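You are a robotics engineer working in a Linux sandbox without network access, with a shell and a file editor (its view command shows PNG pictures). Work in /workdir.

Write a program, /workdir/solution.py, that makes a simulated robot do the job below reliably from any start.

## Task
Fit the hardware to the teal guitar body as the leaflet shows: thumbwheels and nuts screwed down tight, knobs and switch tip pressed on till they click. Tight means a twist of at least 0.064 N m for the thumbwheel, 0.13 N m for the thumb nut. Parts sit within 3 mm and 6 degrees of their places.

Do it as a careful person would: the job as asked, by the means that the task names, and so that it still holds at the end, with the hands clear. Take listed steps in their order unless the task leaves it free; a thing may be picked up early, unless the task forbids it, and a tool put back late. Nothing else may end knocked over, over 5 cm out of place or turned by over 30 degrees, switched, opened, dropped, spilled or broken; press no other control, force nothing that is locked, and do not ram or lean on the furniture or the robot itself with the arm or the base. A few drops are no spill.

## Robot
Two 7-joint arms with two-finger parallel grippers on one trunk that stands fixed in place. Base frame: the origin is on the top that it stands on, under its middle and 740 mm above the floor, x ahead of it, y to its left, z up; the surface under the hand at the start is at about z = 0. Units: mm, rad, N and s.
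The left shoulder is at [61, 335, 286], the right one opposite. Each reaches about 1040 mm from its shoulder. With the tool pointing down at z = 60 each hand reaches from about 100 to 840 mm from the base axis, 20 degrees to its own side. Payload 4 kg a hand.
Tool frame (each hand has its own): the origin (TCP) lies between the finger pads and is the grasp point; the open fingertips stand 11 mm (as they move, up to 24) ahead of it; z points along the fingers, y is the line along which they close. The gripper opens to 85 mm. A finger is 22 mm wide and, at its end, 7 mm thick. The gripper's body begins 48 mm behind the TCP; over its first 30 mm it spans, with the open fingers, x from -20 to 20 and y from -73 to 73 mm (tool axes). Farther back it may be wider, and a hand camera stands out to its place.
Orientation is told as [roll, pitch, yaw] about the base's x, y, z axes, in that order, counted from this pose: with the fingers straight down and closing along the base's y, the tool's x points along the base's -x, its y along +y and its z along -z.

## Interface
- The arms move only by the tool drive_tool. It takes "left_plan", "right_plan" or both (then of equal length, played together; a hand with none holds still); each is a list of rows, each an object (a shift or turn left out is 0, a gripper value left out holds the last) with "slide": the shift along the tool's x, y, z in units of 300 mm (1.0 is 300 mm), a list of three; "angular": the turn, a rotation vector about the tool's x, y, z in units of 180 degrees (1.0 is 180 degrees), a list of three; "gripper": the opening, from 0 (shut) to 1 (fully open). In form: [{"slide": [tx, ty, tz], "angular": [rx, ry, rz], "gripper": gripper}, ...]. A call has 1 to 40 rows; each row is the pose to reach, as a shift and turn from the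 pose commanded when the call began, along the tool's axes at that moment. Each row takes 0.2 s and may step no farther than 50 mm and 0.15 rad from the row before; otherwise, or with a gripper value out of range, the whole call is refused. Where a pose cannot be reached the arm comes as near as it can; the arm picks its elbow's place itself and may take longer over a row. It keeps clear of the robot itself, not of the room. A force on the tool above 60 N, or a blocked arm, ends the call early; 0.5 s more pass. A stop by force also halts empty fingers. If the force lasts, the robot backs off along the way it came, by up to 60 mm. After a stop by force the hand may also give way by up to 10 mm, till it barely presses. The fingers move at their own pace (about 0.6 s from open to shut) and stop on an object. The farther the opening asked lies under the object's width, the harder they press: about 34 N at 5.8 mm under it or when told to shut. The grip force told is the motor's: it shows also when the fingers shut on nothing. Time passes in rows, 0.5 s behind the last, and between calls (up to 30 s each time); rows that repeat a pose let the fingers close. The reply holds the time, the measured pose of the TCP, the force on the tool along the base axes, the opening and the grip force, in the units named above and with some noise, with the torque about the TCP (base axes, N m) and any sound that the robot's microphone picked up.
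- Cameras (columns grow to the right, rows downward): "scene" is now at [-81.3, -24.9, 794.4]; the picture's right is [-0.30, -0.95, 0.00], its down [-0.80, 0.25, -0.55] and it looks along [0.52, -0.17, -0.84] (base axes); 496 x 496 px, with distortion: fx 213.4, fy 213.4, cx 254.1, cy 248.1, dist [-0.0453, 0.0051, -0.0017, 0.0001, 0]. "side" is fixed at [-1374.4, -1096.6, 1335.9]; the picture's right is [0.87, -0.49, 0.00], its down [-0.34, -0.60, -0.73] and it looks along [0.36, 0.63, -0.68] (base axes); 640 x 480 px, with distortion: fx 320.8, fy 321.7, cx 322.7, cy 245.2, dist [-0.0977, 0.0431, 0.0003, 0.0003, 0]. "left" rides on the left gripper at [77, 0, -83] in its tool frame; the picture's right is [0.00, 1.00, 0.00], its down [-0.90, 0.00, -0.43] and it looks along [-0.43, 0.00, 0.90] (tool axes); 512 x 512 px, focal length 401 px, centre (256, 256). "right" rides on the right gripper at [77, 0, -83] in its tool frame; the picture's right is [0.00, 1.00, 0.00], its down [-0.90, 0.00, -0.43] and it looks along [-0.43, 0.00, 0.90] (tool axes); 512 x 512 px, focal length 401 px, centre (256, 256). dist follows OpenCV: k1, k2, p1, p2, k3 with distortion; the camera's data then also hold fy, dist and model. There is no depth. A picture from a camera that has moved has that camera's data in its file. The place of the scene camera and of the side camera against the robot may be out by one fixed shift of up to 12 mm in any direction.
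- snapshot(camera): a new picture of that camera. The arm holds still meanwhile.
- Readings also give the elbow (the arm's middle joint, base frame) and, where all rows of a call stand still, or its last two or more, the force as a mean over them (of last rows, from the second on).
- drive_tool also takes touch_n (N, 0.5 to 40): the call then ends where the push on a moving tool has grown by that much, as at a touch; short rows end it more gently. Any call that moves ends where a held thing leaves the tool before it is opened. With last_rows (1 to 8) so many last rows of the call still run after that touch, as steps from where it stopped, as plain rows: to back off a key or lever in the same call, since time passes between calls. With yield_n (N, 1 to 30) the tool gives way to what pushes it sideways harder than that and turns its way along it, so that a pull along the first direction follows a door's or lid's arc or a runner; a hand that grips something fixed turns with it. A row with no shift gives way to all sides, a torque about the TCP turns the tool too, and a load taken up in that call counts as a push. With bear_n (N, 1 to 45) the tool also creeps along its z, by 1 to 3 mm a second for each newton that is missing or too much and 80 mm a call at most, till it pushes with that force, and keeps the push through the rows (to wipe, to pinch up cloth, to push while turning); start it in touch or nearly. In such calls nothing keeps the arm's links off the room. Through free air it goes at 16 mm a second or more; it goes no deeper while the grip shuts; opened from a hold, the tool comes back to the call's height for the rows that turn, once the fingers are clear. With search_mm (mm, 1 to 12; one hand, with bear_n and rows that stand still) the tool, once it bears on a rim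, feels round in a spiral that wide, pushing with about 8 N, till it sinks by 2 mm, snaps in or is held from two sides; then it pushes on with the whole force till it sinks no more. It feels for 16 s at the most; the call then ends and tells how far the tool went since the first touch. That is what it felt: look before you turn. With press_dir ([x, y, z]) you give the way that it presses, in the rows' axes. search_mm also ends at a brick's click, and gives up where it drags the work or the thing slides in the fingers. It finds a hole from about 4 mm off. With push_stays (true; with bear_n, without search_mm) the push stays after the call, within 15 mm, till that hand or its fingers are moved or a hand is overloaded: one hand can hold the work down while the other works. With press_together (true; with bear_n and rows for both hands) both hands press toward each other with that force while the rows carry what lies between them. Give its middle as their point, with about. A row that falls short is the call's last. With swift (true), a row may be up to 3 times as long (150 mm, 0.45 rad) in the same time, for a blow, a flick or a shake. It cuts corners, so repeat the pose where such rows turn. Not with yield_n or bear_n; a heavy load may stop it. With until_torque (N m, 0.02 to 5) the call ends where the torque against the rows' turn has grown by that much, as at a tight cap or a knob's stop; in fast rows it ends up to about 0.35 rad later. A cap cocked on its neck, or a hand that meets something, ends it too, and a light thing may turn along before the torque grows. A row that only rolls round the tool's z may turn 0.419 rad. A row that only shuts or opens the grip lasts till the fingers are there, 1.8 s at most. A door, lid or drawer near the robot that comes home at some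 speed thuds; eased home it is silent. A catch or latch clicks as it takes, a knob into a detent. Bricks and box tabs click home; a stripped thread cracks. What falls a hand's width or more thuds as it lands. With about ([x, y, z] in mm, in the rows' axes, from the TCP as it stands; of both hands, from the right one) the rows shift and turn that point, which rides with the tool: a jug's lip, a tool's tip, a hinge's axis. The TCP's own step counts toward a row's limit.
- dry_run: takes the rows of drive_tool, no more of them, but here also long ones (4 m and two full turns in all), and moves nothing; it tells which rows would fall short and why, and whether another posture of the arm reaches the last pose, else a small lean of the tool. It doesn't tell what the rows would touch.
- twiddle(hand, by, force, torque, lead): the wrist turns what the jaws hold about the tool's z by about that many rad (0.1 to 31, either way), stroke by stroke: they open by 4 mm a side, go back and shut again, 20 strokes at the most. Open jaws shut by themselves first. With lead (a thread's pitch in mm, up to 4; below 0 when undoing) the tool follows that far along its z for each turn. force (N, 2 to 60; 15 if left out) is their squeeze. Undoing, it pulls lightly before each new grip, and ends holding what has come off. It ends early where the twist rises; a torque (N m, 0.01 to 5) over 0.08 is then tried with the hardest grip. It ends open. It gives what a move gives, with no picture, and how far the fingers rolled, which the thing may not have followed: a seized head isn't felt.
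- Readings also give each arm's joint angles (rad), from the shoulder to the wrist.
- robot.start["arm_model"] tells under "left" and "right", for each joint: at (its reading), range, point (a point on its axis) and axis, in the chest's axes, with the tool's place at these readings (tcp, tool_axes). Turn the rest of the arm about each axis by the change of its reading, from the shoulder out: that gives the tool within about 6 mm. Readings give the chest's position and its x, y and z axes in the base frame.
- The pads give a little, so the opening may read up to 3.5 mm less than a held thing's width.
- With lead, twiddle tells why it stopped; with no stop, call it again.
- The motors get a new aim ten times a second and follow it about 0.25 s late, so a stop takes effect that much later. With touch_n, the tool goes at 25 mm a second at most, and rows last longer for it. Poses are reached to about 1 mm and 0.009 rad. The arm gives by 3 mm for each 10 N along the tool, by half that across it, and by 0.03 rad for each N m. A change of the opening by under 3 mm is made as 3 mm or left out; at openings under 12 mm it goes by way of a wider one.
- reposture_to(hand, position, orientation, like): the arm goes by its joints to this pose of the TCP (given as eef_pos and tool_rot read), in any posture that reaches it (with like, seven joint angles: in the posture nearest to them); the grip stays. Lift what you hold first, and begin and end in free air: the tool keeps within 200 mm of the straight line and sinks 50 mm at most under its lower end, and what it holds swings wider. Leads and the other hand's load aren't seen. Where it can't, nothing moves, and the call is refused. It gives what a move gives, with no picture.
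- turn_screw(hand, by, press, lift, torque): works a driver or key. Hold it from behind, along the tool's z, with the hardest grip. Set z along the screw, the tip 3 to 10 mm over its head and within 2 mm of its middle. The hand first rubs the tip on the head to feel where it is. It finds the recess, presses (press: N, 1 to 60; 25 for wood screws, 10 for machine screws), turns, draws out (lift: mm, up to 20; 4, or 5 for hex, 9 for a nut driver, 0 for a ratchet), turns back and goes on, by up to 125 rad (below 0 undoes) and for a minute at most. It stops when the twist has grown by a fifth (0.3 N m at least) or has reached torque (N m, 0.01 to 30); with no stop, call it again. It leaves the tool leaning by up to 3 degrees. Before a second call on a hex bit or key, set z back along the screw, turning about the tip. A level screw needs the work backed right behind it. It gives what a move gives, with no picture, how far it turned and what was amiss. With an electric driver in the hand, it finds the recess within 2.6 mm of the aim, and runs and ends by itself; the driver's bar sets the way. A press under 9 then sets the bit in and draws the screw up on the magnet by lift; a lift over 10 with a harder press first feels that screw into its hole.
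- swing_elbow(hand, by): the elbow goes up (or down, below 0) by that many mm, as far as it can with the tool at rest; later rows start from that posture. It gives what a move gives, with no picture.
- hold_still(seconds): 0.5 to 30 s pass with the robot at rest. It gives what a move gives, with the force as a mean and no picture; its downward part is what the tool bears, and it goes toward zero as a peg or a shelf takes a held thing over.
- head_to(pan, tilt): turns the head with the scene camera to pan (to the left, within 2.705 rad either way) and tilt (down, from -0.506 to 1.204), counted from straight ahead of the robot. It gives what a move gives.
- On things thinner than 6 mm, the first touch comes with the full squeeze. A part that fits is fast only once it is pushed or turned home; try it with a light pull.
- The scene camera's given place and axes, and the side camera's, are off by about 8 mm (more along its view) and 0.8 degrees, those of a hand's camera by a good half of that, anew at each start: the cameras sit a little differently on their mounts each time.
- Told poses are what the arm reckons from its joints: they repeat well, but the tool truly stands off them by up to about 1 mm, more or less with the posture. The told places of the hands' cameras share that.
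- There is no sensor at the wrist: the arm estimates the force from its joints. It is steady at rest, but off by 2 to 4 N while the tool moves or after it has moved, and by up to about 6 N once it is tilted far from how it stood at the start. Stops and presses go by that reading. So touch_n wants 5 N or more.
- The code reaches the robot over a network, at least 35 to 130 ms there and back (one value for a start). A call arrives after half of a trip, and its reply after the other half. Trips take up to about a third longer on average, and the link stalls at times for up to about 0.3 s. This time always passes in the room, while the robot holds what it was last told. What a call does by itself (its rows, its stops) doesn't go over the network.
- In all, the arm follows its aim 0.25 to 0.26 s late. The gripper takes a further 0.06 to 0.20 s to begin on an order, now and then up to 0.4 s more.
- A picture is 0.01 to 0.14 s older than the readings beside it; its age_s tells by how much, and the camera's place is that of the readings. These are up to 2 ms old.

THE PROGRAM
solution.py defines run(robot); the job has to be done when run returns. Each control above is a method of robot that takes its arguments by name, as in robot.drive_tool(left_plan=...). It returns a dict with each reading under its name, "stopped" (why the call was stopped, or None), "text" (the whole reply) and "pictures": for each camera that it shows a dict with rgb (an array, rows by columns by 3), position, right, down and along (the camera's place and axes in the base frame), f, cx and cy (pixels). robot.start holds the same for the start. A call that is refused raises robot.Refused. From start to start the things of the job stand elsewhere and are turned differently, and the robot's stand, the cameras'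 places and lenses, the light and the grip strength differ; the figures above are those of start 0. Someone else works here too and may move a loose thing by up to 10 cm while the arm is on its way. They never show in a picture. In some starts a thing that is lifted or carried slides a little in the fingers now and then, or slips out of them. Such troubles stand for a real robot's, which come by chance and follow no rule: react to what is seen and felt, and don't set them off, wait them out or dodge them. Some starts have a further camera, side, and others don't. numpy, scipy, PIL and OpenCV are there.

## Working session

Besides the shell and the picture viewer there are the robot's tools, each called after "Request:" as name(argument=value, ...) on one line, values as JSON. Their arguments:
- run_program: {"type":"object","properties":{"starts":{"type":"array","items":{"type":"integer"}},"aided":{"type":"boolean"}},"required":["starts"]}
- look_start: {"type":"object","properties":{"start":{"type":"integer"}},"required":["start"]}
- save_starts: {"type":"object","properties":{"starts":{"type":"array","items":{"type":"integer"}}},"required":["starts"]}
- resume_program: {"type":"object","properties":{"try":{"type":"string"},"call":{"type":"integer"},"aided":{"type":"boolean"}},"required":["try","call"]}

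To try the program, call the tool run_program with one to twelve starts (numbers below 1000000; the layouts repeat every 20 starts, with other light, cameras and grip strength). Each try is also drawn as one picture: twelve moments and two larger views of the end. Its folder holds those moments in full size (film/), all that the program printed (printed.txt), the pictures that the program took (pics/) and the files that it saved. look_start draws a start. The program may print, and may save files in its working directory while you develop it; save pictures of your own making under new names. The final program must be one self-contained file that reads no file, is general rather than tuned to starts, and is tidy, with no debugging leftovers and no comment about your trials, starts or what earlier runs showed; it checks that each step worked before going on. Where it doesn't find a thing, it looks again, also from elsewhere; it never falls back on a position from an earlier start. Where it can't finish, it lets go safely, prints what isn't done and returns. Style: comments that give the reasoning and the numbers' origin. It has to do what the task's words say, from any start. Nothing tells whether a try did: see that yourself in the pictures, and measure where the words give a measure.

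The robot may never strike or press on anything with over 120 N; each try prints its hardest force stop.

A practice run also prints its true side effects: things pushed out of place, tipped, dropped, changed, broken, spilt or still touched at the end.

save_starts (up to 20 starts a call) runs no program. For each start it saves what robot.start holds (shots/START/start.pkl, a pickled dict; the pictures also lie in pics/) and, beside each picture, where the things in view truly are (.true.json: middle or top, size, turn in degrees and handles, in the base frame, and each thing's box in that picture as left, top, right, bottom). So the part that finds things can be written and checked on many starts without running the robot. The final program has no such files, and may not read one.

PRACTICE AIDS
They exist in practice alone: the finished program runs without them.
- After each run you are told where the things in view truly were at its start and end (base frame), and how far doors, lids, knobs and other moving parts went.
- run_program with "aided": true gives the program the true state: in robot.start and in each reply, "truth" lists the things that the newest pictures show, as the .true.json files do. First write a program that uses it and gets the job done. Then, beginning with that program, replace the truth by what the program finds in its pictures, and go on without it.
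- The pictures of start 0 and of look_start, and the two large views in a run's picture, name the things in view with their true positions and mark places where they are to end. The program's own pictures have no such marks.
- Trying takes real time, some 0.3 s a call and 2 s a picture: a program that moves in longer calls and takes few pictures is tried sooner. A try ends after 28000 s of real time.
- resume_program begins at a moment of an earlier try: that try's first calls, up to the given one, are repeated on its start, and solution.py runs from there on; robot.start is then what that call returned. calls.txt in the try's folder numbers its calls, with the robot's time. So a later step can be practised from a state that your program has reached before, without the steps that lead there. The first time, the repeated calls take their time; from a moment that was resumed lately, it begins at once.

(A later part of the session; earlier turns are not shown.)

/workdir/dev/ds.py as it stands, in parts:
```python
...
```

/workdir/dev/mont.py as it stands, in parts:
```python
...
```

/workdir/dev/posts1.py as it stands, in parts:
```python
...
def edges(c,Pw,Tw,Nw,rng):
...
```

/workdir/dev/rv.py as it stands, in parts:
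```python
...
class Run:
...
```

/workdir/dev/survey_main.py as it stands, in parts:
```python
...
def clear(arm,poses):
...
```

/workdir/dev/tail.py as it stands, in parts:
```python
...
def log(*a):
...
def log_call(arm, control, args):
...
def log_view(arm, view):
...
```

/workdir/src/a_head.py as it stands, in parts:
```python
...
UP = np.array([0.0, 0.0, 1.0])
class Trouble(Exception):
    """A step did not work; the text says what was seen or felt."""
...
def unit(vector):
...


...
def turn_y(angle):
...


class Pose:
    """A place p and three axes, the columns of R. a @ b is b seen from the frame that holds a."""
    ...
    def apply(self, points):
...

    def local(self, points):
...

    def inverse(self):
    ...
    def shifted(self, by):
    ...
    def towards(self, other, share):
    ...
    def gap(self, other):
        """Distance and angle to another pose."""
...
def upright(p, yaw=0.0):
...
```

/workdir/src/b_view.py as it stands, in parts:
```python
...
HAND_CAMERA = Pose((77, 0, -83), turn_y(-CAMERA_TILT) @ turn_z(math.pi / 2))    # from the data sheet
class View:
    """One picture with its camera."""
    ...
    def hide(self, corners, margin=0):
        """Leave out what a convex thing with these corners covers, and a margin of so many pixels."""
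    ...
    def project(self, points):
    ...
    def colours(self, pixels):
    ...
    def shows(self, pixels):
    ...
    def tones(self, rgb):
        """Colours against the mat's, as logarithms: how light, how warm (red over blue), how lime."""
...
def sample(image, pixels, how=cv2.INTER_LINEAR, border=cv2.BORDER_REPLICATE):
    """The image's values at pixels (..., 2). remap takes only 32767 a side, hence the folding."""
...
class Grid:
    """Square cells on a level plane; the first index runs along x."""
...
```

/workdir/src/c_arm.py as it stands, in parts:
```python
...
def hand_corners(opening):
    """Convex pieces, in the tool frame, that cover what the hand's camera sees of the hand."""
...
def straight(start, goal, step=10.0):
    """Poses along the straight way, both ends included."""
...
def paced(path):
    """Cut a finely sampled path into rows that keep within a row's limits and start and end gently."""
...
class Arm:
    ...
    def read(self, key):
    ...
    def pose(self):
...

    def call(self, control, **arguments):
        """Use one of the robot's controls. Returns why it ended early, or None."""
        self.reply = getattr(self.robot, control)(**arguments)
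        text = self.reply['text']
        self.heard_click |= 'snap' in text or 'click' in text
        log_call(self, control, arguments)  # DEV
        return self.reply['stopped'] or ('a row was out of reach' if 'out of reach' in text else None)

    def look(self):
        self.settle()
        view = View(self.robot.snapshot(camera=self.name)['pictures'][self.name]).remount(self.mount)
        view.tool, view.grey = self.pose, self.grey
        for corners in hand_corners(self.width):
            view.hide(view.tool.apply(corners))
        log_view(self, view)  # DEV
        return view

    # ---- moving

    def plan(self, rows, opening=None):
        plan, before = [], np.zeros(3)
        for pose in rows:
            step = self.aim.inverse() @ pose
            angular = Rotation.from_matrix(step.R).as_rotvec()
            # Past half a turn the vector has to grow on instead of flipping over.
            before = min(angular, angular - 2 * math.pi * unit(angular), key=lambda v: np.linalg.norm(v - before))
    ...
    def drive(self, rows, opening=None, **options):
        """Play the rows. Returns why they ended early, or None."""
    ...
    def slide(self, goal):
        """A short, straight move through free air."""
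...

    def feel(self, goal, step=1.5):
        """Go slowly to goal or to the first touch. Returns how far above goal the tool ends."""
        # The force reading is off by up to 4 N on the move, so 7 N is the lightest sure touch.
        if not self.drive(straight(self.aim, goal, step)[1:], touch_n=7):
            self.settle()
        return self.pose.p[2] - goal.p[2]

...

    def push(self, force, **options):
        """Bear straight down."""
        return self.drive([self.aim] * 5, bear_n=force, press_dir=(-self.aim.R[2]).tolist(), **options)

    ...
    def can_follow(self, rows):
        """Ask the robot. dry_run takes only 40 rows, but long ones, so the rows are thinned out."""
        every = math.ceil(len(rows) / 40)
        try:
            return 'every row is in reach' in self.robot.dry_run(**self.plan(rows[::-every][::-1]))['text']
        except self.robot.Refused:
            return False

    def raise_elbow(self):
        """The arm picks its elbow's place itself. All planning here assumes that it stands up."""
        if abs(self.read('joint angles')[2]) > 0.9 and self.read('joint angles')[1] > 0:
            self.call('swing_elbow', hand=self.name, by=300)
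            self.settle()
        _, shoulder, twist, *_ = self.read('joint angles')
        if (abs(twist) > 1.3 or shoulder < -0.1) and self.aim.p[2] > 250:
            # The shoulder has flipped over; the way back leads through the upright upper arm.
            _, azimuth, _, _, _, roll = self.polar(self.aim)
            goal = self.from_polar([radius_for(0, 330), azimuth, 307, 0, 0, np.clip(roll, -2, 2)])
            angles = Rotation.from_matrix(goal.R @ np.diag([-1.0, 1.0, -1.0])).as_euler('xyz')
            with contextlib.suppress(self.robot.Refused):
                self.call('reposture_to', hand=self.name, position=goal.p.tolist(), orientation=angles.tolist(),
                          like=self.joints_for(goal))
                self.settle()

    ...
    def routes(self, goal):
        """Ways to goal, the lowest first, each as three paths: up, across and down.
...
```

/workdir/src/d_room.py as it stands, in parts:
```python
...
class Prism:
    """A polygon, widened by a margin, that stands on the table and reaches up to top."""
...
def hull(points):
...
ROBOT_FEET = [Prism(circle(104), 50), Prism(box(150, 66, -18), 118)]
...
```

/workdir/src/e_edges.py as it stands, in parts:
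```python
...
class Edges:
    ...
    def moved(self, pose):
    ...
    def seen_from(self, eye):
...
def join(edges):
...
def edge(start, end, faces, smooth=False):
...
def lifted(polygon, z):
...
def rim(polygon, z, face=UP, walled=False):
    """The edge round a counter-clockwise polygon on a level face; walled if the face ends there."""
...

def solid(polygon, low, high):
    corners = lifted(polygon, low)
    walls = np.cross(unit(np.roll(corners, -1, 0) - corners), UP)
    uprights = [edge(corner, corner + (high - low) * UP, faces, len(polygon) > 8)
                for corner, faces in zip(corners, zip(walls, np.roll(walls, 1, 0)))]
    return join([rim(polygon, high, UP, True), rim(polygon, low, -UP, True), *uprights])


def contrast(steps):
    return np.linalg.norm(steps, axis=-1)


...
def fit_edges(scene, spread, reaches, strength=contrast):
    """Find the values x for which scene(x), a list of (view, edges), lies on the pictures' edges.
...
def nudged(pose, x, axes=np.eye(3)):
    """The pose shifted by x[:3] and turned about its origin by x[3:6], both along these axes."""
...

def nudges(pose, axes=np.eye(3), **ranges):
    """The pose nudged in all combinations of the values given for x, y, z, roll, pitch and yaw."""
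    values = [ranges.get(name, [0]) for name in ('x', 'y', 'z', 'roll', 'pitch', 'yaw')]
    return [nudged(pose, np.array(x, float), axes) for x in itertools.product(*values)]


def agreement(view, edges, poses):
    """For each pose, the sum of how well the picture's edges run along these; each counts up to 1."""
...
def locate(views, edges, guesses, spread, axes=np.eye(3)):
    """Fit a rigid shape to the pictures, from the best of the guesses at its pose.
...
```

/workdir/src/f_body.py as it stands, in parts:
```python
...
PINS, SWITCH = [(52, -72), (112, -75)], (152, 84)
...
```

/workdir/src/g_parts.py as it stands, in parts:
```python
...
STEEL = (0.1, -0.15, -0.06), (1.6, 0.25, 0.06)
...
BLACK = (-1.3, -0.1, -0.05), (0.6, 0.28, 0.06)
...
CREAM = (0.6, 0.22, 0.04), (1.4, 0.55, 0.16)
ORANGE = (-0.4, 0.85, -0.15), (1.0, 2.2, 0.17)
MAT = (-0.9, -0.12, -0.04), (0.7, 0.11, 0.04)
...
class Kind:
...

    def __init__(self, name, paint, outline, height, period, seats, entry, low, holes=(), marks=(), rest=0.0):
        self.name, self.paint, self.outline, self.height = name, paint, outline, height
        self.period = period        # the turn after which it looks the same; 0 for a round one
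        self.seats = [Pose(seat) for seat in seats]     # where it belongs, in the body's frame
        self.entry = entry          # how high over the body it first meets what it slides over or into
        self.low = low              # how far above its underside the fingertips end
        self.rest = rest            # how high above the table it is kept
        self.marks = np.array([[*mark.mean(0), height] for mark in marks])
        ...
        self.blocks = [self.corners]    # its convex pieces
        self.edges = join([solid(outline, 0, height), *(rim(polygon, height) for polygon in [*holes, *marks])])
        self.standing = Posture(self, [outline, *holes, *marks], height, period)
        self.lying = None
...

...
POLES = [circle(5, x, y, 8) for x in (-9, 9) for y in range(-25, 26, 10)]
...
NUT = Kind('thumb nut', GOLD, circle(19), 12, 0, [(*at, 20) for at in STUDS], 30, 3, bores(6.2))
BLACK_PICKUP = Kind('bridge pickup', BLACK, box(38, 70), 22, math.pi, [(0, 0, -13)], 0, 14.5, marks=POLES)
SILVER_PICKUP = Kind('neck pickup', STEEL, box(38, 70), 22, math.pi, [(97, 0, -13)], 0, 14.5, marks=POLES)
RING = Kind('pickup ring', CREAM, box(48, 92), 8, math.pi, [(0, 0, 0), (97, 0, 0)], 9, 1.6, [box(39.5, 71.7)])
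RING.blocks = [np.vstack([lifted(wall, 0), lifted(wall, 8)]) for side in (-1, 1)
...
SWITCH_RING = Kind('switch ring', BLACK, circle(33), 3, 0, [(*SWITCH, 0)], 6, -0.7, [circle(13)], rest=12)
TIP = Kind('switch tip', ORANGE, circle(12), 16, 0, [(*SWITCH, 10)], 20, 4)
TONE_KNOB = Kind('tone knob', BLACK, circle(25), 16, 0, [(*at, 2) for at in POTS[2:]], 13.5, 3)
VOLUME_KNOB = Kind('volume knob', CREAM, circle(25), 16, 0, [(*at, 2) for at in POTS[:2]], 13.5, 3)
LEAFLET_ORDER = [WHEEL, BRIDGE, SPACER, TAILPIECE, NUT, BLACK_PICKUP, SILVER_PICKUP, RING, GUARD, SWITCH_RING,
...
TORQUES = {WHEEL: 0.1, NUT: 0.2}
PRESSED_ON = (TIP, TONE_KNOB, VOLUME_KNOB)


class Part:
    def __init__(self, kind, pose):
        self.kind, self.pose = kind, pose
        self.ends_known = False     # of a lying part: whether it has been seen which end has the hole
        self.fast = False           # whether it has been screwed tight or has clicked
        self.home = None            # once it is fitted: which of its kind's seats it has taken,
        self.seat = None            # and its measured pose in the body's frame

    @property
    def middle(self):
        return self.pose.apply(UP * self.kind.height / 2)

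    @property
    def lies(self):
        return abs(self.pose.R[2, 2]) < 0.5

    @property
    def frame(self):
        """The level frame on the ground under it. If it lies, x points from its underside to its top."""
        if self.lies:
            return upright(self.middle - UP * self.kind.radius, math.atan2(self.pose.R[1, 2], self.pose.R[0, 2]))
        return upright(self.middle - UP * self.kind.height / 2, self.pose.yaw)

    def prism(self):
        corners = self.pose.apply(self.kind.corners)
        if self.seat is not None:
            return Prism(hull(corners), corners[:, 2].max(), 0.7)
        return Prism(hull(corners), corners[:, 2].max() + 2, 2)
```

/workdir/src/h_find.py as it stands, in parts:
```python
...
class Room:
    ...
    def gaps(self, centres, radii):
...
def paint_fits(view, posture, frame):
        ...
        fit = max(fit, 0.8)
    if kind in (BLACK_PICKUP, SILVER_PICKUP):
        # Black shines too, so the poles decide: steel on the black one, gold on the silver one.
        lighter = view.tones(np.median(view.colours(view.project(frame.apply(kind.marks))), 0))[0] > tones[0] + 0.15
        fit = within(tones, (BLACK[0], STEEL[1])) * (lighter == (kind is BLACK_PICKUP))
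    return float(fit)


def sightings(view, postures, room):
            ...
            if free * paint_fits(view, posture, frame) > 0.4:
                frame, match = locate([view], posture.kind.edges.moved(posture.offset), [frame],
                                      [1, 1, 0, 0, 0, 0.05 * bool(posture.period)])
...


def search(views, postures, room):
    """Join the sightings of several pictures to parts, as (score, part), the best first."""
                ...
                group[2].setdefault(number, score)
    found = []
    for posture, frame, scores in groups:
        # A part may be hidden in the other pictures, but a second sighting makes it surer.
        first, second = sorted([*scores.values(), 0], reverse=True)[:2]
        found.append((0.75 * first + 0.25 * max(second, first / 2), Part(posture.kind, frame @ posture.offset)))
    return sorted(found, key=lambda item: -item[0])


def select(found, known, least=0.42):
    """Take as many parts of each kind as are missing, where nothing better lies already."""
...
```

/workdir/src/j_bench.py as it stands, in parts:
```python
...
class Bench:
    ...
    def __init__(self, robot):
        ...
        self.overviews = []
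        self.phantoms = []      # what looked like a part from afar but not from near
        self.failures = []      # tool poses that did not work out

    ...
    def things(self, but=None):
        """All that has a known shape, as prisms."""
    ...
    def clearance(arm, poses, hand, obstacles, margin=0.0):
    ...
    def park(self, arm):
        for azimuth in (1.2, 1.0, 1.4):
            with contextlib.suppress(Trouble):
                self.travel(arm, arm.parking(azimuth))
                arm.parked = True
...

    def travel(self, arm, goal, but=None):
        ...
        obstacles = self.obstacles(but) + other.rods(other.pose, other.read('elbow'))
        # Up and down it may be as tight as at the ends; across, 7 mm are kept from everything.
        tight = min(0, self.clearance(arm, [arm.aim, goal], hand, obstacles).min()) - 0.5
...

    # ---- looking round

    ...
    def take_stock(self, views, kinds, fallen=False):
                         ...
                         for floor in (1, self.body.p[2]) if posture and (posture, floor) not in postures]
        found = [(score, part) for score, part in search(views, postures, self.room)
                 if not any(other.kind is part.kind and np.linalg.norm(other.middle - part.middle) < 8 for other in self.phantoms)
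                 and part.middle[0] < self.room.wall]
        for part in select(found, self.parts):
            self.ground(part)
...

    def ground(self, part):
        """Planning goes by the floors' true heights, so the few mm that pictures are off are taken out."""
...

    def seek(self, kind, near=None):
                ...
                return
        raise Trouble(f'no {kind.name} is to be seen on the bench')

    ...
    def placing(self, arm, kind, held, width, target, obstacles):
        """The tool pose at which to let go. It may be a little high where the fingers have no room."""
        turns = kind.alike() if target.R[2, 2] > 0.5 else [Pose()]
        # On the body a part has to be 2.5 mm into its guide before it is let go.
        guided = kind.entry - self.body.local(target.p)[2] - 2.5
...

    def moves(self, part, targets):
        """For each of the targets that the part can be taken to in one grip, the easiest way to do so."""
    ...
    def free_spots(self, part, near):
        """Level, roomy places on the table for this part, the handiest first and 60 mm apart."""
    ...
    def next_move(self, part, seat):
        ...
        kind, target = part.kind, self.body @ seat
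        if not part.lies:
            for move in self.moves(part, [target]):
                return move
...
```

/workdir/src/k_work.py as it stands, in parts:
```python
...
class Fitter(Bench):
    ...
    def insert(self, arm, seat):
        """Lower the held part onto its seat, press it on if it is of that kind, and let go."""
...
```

```bash
cd /workdir; cat > /tmp/a.py <<'E'
import sys; sys.path.insert(0,'/workdir/dev')
from rv import *
np.set_printoptions(precision=0)
for run,kind,ns,at,yaw in (('012_start8',TIP,(46,47),[352.5,223.17,2],2.46),('012_start8',TIP,(48,49),[354.37,223.33,2],2.48),('012_start9',TONE_KNOB,(68,69),[284.44,175.48,44.5],1.09)):
    R=Run(run); V=[R[n] for n in ns]
    f,m=locate(V,kind.edges.moved(kind.lying.offset),[upright(at,yaw)],[1,1,1,0,0,.05]); P=f@kind.lying.offset; v=V[-1]
    top=P.local(v.camera.p)[2]>0; print(ns,m*100,top,np.degrees(math.asin(abs(unit(P.local(v.camera.p))[2]))))
    G=Grid((-5,-5),(5.1,5.1),1); print(v.colours(v.project(P.apply(G.at(kind.height*top)))).mean(-1))
E
python /tmp/a.py
```

```text
(46, 47) [68. 77.] True 40.16620300720805
[[ 86.  93.  93.  94.  95.  86.  90.  89.  97. 101. 103.]
 [ 71.  77.  74.  79.  72.  67.  71.  70.  81.  86.  99.]
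 [ 61.  62.  64.  64.  67.  63.  63.  67.  65.  73.  91.]
 [ 51.  58.  61.  62.  59.  62.  62.  61.  61.  67.  80.]
 [ 48.  60.  59.  52.  55.  60.  58.  62.  61.  62.  70.]
 [ 46.  56.  53.  53.  56.  56.  54.  58.  54.  54.  65.]
 [ 47.  54.  49.  51.  55.  54.  54.  53.  51.  55.  63.]
 [ 43.  50.  49.  56.  51.  49.  54.  53.  51.  51.  68.]
 [ 35.  49.  45.  47.  46.  47.  51.  51.  48.  53.  55.]
 [ 33.  44.  41.  49.  48.  47.  47.  48.  46.  46.  52.]
 [ 43.  41.  38.  43.  42.  48.  49.  45.  46.  46.  48.]]
(48, 49) [88. 83.] False 26.360802530065058
[[ 79.  75.  63.  57.  58.  58.  58.  62.  69.  94. 112.]
 [ 74.  58.  55.  58.  60.  59.  61.  60.  55.  64.  89.]
 [ 59.  54.  56.  58.  58.  59.  58.  59.  56.  59.  61.]
 [ 54.  56.  56.  56.  51.  51.  43.  54.  56.  58.  56.]
 [ 54.  54.  54.  54.  44.  46.  33.  42.  53.  54.  55.]
 [ 53.  52.  52.  51.  43.  48.  33.  37.  51.  53.  54.]
 [ 51.  49.  50.  50.  44.  47.  35.  40.  51.  52.  53.]
 [ 52.  48.  50.  51.  42.  44.  40.  43.  49.  53.  55.]
 [ 50.  48.  50.  49.  42.  43.  42.  43.  50.  53.  56.]
 [ 47.  51.  51.  47.  42.  43.  42.  43.  51.  53.  54.]
 [ 46.  47.  49.  47.  45.  44.  43.  45.  49.  52.  53.]]
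(68, 69) [57. 67.] False 34.25381085431884
[[20. 23. 19. 20. 23. 19. 20. 21. 20. 19. 20.]
 [20. 21. 21. 15. 11.  4. 11. 20. 20. 21. 19.]
 [22. 22. 11.  5.  4.  3.  3.  8. 21. 22. 21.]
 [17. 20.  3.  5.  5.  2.  4.  3. 23. 21. 19.]
 [19. 19.  3.  7.  3.  5.  6.  5. 20. 20. 18.]
 [17. 20. 12.  5.  2.  5.  6. 12. 19. 19. 19.]
 [18. 20. 18. 13. 10.  8. 14. 16. 20. 18. 19.]
 [17. 19. 16. 18. 17. 15. 16. 18. 19. 19. 19.]
 [18. 17. 16. 17. 15. 15. 15. 14. 18. 18. 19.]
 [17. 16. 17. 16. 17. 15. 15. 13. 17. 16. 16.]
 [16. 15. 16. 14. 15. 15. 14. 13. 14. 14. 14.]]
```

```bash
cd /workdir; cp -r src /tmp/src_012; python - <<'E'
import re
def sub(f,a,b,n=1):
    s=open(f).read(); assert s.count(a)>=1,(f,a); assert n!=1 or s.count(a)==1,(f,a,s.count(a)); open(f,'w').write(s.replace(a,b))
def between(f,a,b,new):
    s=open(f).read(); i=s.index(a); j=s.index(b,i) if b else len(s); open(f,'w').write(s[:i]+new+s[j:])
# ---- edges
f='src/e_edges.py'
between(f,'def solid(','def contrast','''def solid(polygon, low, high, rounding=0.0):
    """The edges of an upright prism. A rounded top edge shows halfway round its bend, 0.3 radii in and down."""
    corners = lifted(polygon, low)
    walls = np.cross(unit(np.roll(corners, -1, 0) - corners), UP)
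    uprights = [edge(corner, corner + (high - low - rounding) * UP, faces, len(polygon) > 8)
                for corner, faces in zip(corners, zip(walls, np.roll(walls, 1, 0)))]
    top = polygon * (1 - 0.6 * rounding / np.ptp(polygon, axis=0))
    return join([rim(top, high - 0.3 * rounding, UP, True), rim(polygon, low, -UP, True), *uprights])


''')
between(f,'def nudges(',None,'''def agreement(view, edges, shifts, most=1000):
    """For each shift, the sum of how well the picture's edges run along these; each counts up to 1."""
    edges = edges[edges.seen_from(view.camera.p)]
    every = 1 + len(edges.points) // most
    points, tangents = edges.points[::every], edges.tangents[::every]
    if not len(points):
        return np.zeros(len(shifts))
    dx, dy = unit(view.project(points + 0.1 * tangents) - view.project(points)).T
    pixels = view.project(points + shifts[:, None])
    alike = (sample(view.directions, pixels) * np.stack([dx * dx - dy * dy, 2 * dx * dy], -1)).sum(-1)
    return every * (alike * view.shows(pixels)).sum(-1)


def locate(views, edges, pose, spread, axes=np.eye(3), x=(0,), y=(0,), z=(0,), roll=(0,), pitch=(0,), yaw=(0,)):
    """Fit a rigid shape to the pictures, starting from the best of all these nudges to its pose.

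    Returns the pose and, for each view, a match from 0 to 1: the share of the edges that lie where
    the pose puts them and run its way. What is out of view counts against it beyond half of the shape."""
    shifts, turns = np.array(list(itertools.product(x, y, z)), float), list(itertools.product(roll, pitch, yaw))
    start = pose
    if len(shifts) * len(turns) > 1:
        turned = [edges.moved(nudged(pose, np.r_[0.0, 0, 0, angles], axes)) for angles in turns]
        scores = np.array([sum(agreement(view, shape, shifts @ axes.T, 150) for view in views) for shape in turned])
        i, j = np.unravel_index(scores.argmax(), scores.shape)
        start = nudged(pose, np.r_[shifts[j], turns[i]], axes)

    def scene(values):
        moved = edges.moved(nudged(start, values, axes))
        return [(view, moved) for view in views]

    values, shown, found = fit_edges(scene, spread, (4, 3, 2, 2))
    along, facing = np.array([(max(0, agreement(view, shape, np.zeros((1, 3)))[0]), shape.seen_from(view.camera.p).sum())
                              for view, shape in scene(values)]).T
    return nudged(start, values, axes), np.sqrt(found * along) / np.maximum(shown, facing / 2 + 1)


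def span(reach, step=1.0):
    """Even steps through 0 that reach about so far to each side."""
    count = round(reach / step)
    return np.arange(-count, count + 1) * step
''')
f='src/h_find.py'
sub(f,"posture.kind.edges.moved(posture.offset), [frame],","posture.kind.edges.moved(posture.offset), frame,")
sub(f,"""    if kind in (BLACK_PICKUP, SILVER_PICKUP):
        # Black shines""","""    if kind is TIP:
        # Orange is far redder than gold; their tones differ little where there is hardly any blue.
        fit *= tones[1] / 2 - tones[2] > 0.38
    if kind in PICKUPS:
        # Black shines""")
sub(f,"(BLACK[0], STEEL[1])","(BLACK[0], STEEL[1])")
f='src/i_grips.py'
sub(f,"if kind in (BLACK_PICKUP, SILVER_PICKUP):","if kind in PICKUPS:")
f='src/g_parts.py'
sub(f,"ORANGE = (-0.4, 0.85, -0.15), (1.0, 2.2, 0.17)","ORANGE = (-0.4, 0.85, -0.15), (1.0, 2.4, 0.45)")
sub(f,"holes=(), marks=(), rest=0.0):","holes=(), marks=(),\n                 rest=0.0, rounding=0.0):")
sub(f,"join([solid(outline, 0, height), *(rim(polygon, height) for polygon in [*holes, *marks])])","join([solid(outline, 0, height, rounding), *(rim(polygon, height) for polygon in [*holes, *marks])])")
sub(f,"[(0, 0, -13)], 0, 14.5, marks=POLES)","[(0, 0, -12)], 0, 13.5, marks=POLES, rounding=2)")
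sub(f,"[(97, 0, -13)], 0, 14.5, marks=POLES)","[(97, 0, -12)], 0, 13.5, marks=POLES, rounding=2)")
sub(f,"(97, 0, 0)], 9, 1.6,","(97, 0, 0)], 10, 1.6,")
sub(f,"[(*SWITCH, 10)], 20, 4)","[(*SWITCH, 10)], 20, 4, rounding=2)")
sub(f,"POTS[2:]], 13.5, 3)","POTS[2:]], 13.5, 3, rounding=2)")
sub(f,"POTS[:2]], 13.5, 3)","POTS[:2]], 13.5, 3, rounding=2)")
sub(f,"PRESSED_ON = (TIP, TONE_KNOB, VOLUME_KNOB)\n","PRESSED_ON = (TIP, TONE_KNOB, VOLUME_KNOB)\nPICKUPS = (BLACK_PICKUP, SILVER_PICKUP)\n")
E
cat > /tmp/a.py <<'E'
import sys; sys.path.insert(0,'/workdir/dev')
from rv import *
# effect of rounding on loose fits
cases=[('012_start9',TONE_KNOB,(34,35),[586.48,314.63,0],0,0),('012_start9',TONE_KNOB,(57,58),[107.05,212.9,0],0,0),('012_start9',VOLUME_KNOB,(101,102),[551.24,361.55,0],0,0),('012_start9',VOLUME_KNOB,(107,108),[512.55,418.19,2],0,0),
('012_start13',BLACK_PICKUP,(34,35),[145.19,-442.52,0],None,0),('012_start13',SILVER_PICKUP,(40,41),[325.9,-628.37,2],None,0),('012_start8',TIP,(46,47),[352.5,223.17,2],2.46+math.pi,1),('012_start8',TIP,(48,49),[354.37,223.33,2],2.48,1)]
for run,k,ns,at,yaw,lies in cases:
    R=Run(run); V=[R[n] for n in ns]
    if yaw is None: yaw=[Pose(p,Rm).yaw for n,p,Rm in R.state['parts'] if n==k.name][0]
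    if lies: yaw=[Part(k,Pose(p,Rm)).frame.yaw for n,p,Rm in R.state['parts'] if n==k.name][0]
    for flip in (0,1)[:1+lies]:
      out=[]
      for b in (0,1,1.5,2,2.5,3):
        e=join([solid(k.outline,0,k.height,b)]+[rim(p,k.height) for p in (POLES if k in PICKUPS else [])])
        if lies: e=e.moved(k.lying.offset)
        f,m=locate(V,e,upright(at,yaw+flip*math.pi),[1,1,1,0,0,.05*bool(k.period or lies)],x=span(2),y=span(2),z=span(2))
        out.append(f'{f.p[2]-at[2]:5.2f} {m[0]:.2f} {m[1]:.2f}')
      print(k.name[:8],' | '.join(out))
E
python /tmp/a.py
```

```text
tone kno -1.85 0.83 0.74 | -0.29 0.88 0.78 | -1.41 0.69 0.77 | -0.98 0.75 0.77 | -0.66 0.80 0.79 |  0.05 0.83 0.81
tone kno -1.48 0.89 0.77 |  0.08 0.91 0.82 |  1.15 0.88 0.85 | -1.71 0.82 0.82 | -1.02 0.87 0.84 | -0.40 0.90 0.86
volume k -1.39 0.89 0.82 | -0.60 0.87 0.84 | -0.00 0.82 0.79 |  0.13 0.79 0.77 | -0.22 0.81 0.73 |  0.68 0.77 0.71
volume k -0.58 0.88 0.80 |  0.18 0.88 0.83 |  0.97 0.85 0.80 |  1.67 0.80 0.81 |  2.05 0.77 0.82 |  2.60 0.73 0.82
bridge p -0.36 0.67 0.74 |  0.49 0.66 0.76 |  0.36 0.70 0.77 |  0.32 0.72 0.82 |  0.56 0.75 0.83 |  0.69 0.79 0.83
neck pic -1.33 0.69 0.74 | -0.72 0.80 0.79 | -0.52 0.81 0.81 | -0.36 0.85 0.78 | -0.30 0.88 0.78 | -0.08 0.90 0.79
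switch t -0.06 0.68 0.77 |  0.50 0.71 0.80 |  0.74 0.70 0.79 |  0.96 0.69 0.79 |  1.16 0.65 0.76 |  1.35 0.65 0.74
switch t -0.06 0.68 0.77 |  0.84 0.67 0.78 |  1.25 0.64 0.77 |  1.48 0.60 0.76 |  1.74 0.56 0.73 |  1.78 0.52 0.69
switch t  0.02 0.88 0.83 |  0.09 0.91 0.87 |  0.26 0.88 0.86 |  0.41 0.84 0.84 |  0.40 0.78 0.80 |  0.41 0.73 0.77
switch t  0.02 0.88 0.83 | -0.24 0.91 0.84 | -0.23 0.90 0.81 | -0.00 0.89 0.78 |  0.28 0.87 0.74 |  0.46 0.86 0.70
```

```bash
cd /workdir; cat > dev/ed.py <<'E'
def sub(f,a,b,n=1):
    s=open(f).read(); assert s.count(a)>=1,(f,a); assert n!=1 or s.count(a)==1,(f,a,s.count(a)); open(f,'w').write(s.replace(a,b))
def between(f,a,b,new):
    s=open(f).read(); i=s.index(a); j=s.index(b,i) if b else len(s); open(f,'w').write(s[:i]+new+s[j:])
E
python - <<'E'
import sys; sys.path.insert(0,'dev')
from ed import *
f='src/g_parts.py'
sub(f,"marks=POLES, rounding=2)","marks=POLES, rounding=3)",2)
sub(f,", rounding=2)",", rounding=1)",3)
between(f,'class Part:',None,'''class Part:
    def __init__(self, kind, pose):
        self.kind, self.pose = kind, pose
        self.ends_known = False     # of a lying part: whether it has been seen which end has the hole
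        self.fast = False           # whether it has been screwed tight or has clicked
        self.home = None            # once it is fitted: which of its kind's seats it has taken,
        self.seat = None            # and its measured pose in the body's frame

    @property
    def middle(self):
        return self.pose.apply(UP * self.kind.height / 2)

    @property
    def lies(self):
        return abs(self.pose.R[2, 2]) < 0.5

    @property
    def inverted(self):
        return self.pose.R[2, 2] <= -0.5

    @property
    def frame(self):
        """The level frame on the ground under it. If it lies, x points from its underside to its top."""
        if self.lies:
            return upright(self.middle - UP * self.kind.radius, math.atan2(self.pose.R[1, 2], self.pose.R[0, 2]))
        return upright(self.middle - UP * self.kind.height / 2, self.pose.yaw)

    def swap_ends(self):
        self.pose = self.pose @ Pose(UP * self.kind.height, turn_y(math.pi))

    def prism(self):
        corners = self.pose.apply(self.kind.corners)
        if self.seat is not None:
            return Prism(hull(corners), corners[:, 2].max(), 0.7)
        return Prism(hull(corners), corners[:, 2].max() + 2, 2)

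    def measure(self, views, edges, reach, rises):
        """Fit its edges to the pictures, up to reach to the side and by these rises from its pose.

        Returns the match. If that is poor the part may lie on something or lean, and that is tried too."""
        frame, radius = self.frame, self.kind.radius
        own, turns = frame.inverse() @ self.pose, bool(self.kind.period or self.lies)
        edges, yaws = edges.moved(own), span(2 * turns) * 1.2 / radius
        level, leaning = [1, 1, 1, 0, 0, 0.05 * turns], [1, 1, 1, 0.04, 0.04, 0.05 * turns]
        pose, match = locate(views, edges, frame, level, frame.R, span(reach), span(reach), rises, yaw=yaws)
        # A step of tilt moves the rim by 1.6 mm; a part caught on one edge leans by up to 0.4 rad.
        half_x, half_y = np.ptp(self.kind.outline, axis=0) / 2
        wider = [(level, dict(x=span(9, 1.5), y=span(9, 1.5), z=np.arange(-12, 28, 1.5), yaw=2 * yaws)),
                 (leaning, dict(x=span(3, 1.5), y=span(3, 1.5), z=span(7.5, 1.5),
                                roll=span(min(8 / half_y, 0.4), 1.6 / half_y), pitch=span(min(8 / half_x, 0.4), 1.6 / half_x)))]
        for spread, ranges in wider:
            if match.mean() < 0.72:
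                other, other_match = locate(views, edges, pose, spread, frame.R, **ranges)
                if other_match.mean() > match.mean() + 0.07:
                    log('      wider', pose.local(other.p), Rotation.from_matrix(other.R @ pose.R.T).as_rotvec(degrees=True), match, other_match)  # DEV
                    pose, match = other, other_match
        self.pose = pose @ own
        return match

    def shows_hole(self, view, z):
        """Whether its end at height z is darker in the middle. Light falls off towards the table, so the
        middle is compared with its two level sides."""
        across = unit(np.cross(self.pose.R[:, 2], UP)) if self.lies else self.pose.R[:, 0]
        along = np.cross(self.pose.R[:, 2], across)
        points = self.pose.apply(UP * z) + span(4, 0.5)[:, None, None] * across + span(1)[:, None] * along
        light = view.colours(view.project(points)).mean((1, 2))
        log('      hole', z, light.round())  # DEV
        return light[4:-4].min() < 0.8 * (light[:2].mean() + light[-2:].mean()) / 2
''')
f='src/c_arm.py'
between(f,'    def call(self','    def look(self','''    def call(self, control, **arguments):
        """Use one of the robot's controls. Returns why it ended early, or None."""
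        try:
            self.reply = getattr(self.robot, control)(**arguments)
        except self.robot.Refused as refusal:
            raise Trouble(f'{control} was refused: {refusal}') from None
        text = self.reply['text']
        self.heard_click |= bool(re.search(r'heard:.*(snap|click)', text))
        log_call(self, control, arguments)  # DEV
        return self.reply['stopped'] or ('a row was out of reach' if 'out of reach' in text else None)

''')
sub(f,'''        log_view(self, view)  # DEV
        return view
''','''        log_view(self, view)  # DEV
        return view

    def would_show(self, poses, points):
        """For each pose of the tool, the share of the points that its camera has in view past the fingers."""
        view = View(self.robot.start['pictures'][self.name])
        view.camera = HAND_CAMERA
        for corners in hand_corners(self.width):
            view.hide(corners)
        return [view.shows(view.project(pose.local(points))).mean() for pose in poses]
''')
between(f,'    def feel(self','    def push(self','''    def approach(self, goal, rises):
        """Come down over goal in stages, ending at the last of the rises.

        Each stop is off to the side by a steady part and by about 0.3 mm of chance. Going by the
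        mean of all stops takes out the one without chasing the other."""
        for count, rise in enumerate(rises, 2):
            self.slide(goal.shifted(rise * UP))
            self.aim = self.aim.shifted((self.pose.p - self.aim.p) / count)

    def feel(self, *poses, step=1.5):
        """Go slowly through these poses or to the first touch. Returns how far above the last the tool ends."""
        rows = [row for start, goal in zip((self.aim, *poses), poses) for row in straight(start, goal, step)[1:]]
        # The force reading is off by up to 4 N on the move, so 7 N is the lightest sure touch.
        self.drive(rows, touch_n=7)
        return self.pose.p[2] - poses[-1].p[2]

''')
sub(f,'''            return 'every row is in reach' in self.robot.dry_run(**self.plan(rows[::-every][::-1]))['text']
''','''            text = self.robot.dry_run(**self.plan(rows[::-every][::-1]))['text']
            if 'every row is in reach' not in text: log('   dry run:', text[:200].replace('\\n', ' / '))  # DEV
            return 'every row is in reach' in text
''')
sub(f,"            with contextlib.suppress(self.robot.Refused):\n                self.call('reposture_to'","            with contextlib.suppress(Trouble):\n                self.call('reposture_to'")

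f='src/j_bench.py'
between(f,"        # Up and down it may be as tight","    # ---- looking round",'''        # Up and down it may be as tight as at the ends; across, 7 mm are kept from everything if that can be.
        tight = min(0, self.clearance(arm, [arm.aim, goal], hand, obstacles).min()) - 0.5
        for margin in (7, 1):
            refusals = 0
            for up, across, down in arm.routes(goal):
                in_place = across[0].gap(across[-1]) < (2, 0.02)
                if (refusals < 12 and (in_place or self.clearance(arm, across, hand, obstacles, margin).min() > 0)
                        and self.clearance(arm, up + down, hand, obstacles).min() > tight):
                    rows = paced(up) + paced(across) + paced(down)
                    if arm.can_follow(rows):
                        arm.parked = False
                        stopped = arm.drive(rows)
                        if stopped:
                            raise Trouble(f'the {arm.name} arm was stopped on its way: {stopped}')
                        return
                    refusals += 1
        self.failures.append(goal)
        log('   no way', arm.name, goal.p)  # DEV
        raise Trouble(f'the {arm.name} arm has no free way to {goal.p.round()}')

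''')
sub(f,"self.phantoms = []      # what looked like a part from afar but not from near","self.phantoms = []      # what looked like a part from afar but not from near, once for each time")
between(f,"        found = [(score, part) for score, part in search(","        for part in select(",'''        found = []
        for score, part in search(views, postures, self.room):
            # Parts are on the table, which begins under the robot, and hardly on or in other things.
            if -30 < part.middle[0] < self.room.wall and self.doubts(part) < 2:
                crowded = min(thing.gaps(part.middle[None], 0.0)[0] for thing in ROBOT_FEET + [self.room]) < 0
                found.append((score * (0.7 if crowded and fallen else 1), part))
        found.sort(key=lambda item: -item[0])
''')
sub(f,"    def ground(self, part):",'''    def doubts(self, part):
        """How often this part has been looked for in vain at its place."""
        return sum(other.kind is part.kind and np.linalg.norm(other.middle - part.middle) < 10 for other in self.phantoms)

    def ground(self, part):''')
sub(f,"        raise Trouble(f'no {kind.name} is to be seen on the bench')","        self.phantoms.clear()\n        raise Trouble(f'no {kind.name} is to be seen on the bench')")
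sub(f,"        turns = kind.alike() if target.R[2, 2] > 0.5 else [Pose()]\n","""        # A part that is to lie may be rolled as well, as long as the fingers stay level.
        turns = [alike for alike in kind.alike() if abs((target @ alike @ held.inverse()).R[2, 1]) < 0.15]
""")
between(f,"        if not part.lies:\n            for move in self.moves(part, [target])",None,'''        if not part.lies and not part.inverted:
            for move in self.moves(part, [target]):
                return move
        spots = self.free_spots(part, part.middle if part.lies or part.inverted else (part.middle + target.p) / 2)
        if not part.inverted:
            yaws = np.arange(0, kind.period or 0.1, math.pi / 4)
            for move in self.moves(part, [upright(spot, yaw) for spot in spots for yaw in yaws]):
                if any(self.moves(Part(kind, move.target), [target])):
                    return move
        if part.lies or part.inverted:
            # It cannot be stood up in one grip, so it is first laid down with its hole where a hand can lean towards.
            own = part.frame.inverse() @ part.pose if part.lies else kind.lying.offset
            frames = [upright(spot, yaw) for spot in spots for yaw in np.arange(8) * math.pi / 4]
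            for move in self.moves(part, [frame @ own for frame in frames]):
                laid = Part(kind, move.target)
                if any(onward.cost < 2 for onward in self.moves(laid, [laid.frame])):
                    return move
        return None
''')
E
```

```text
(no output)
```

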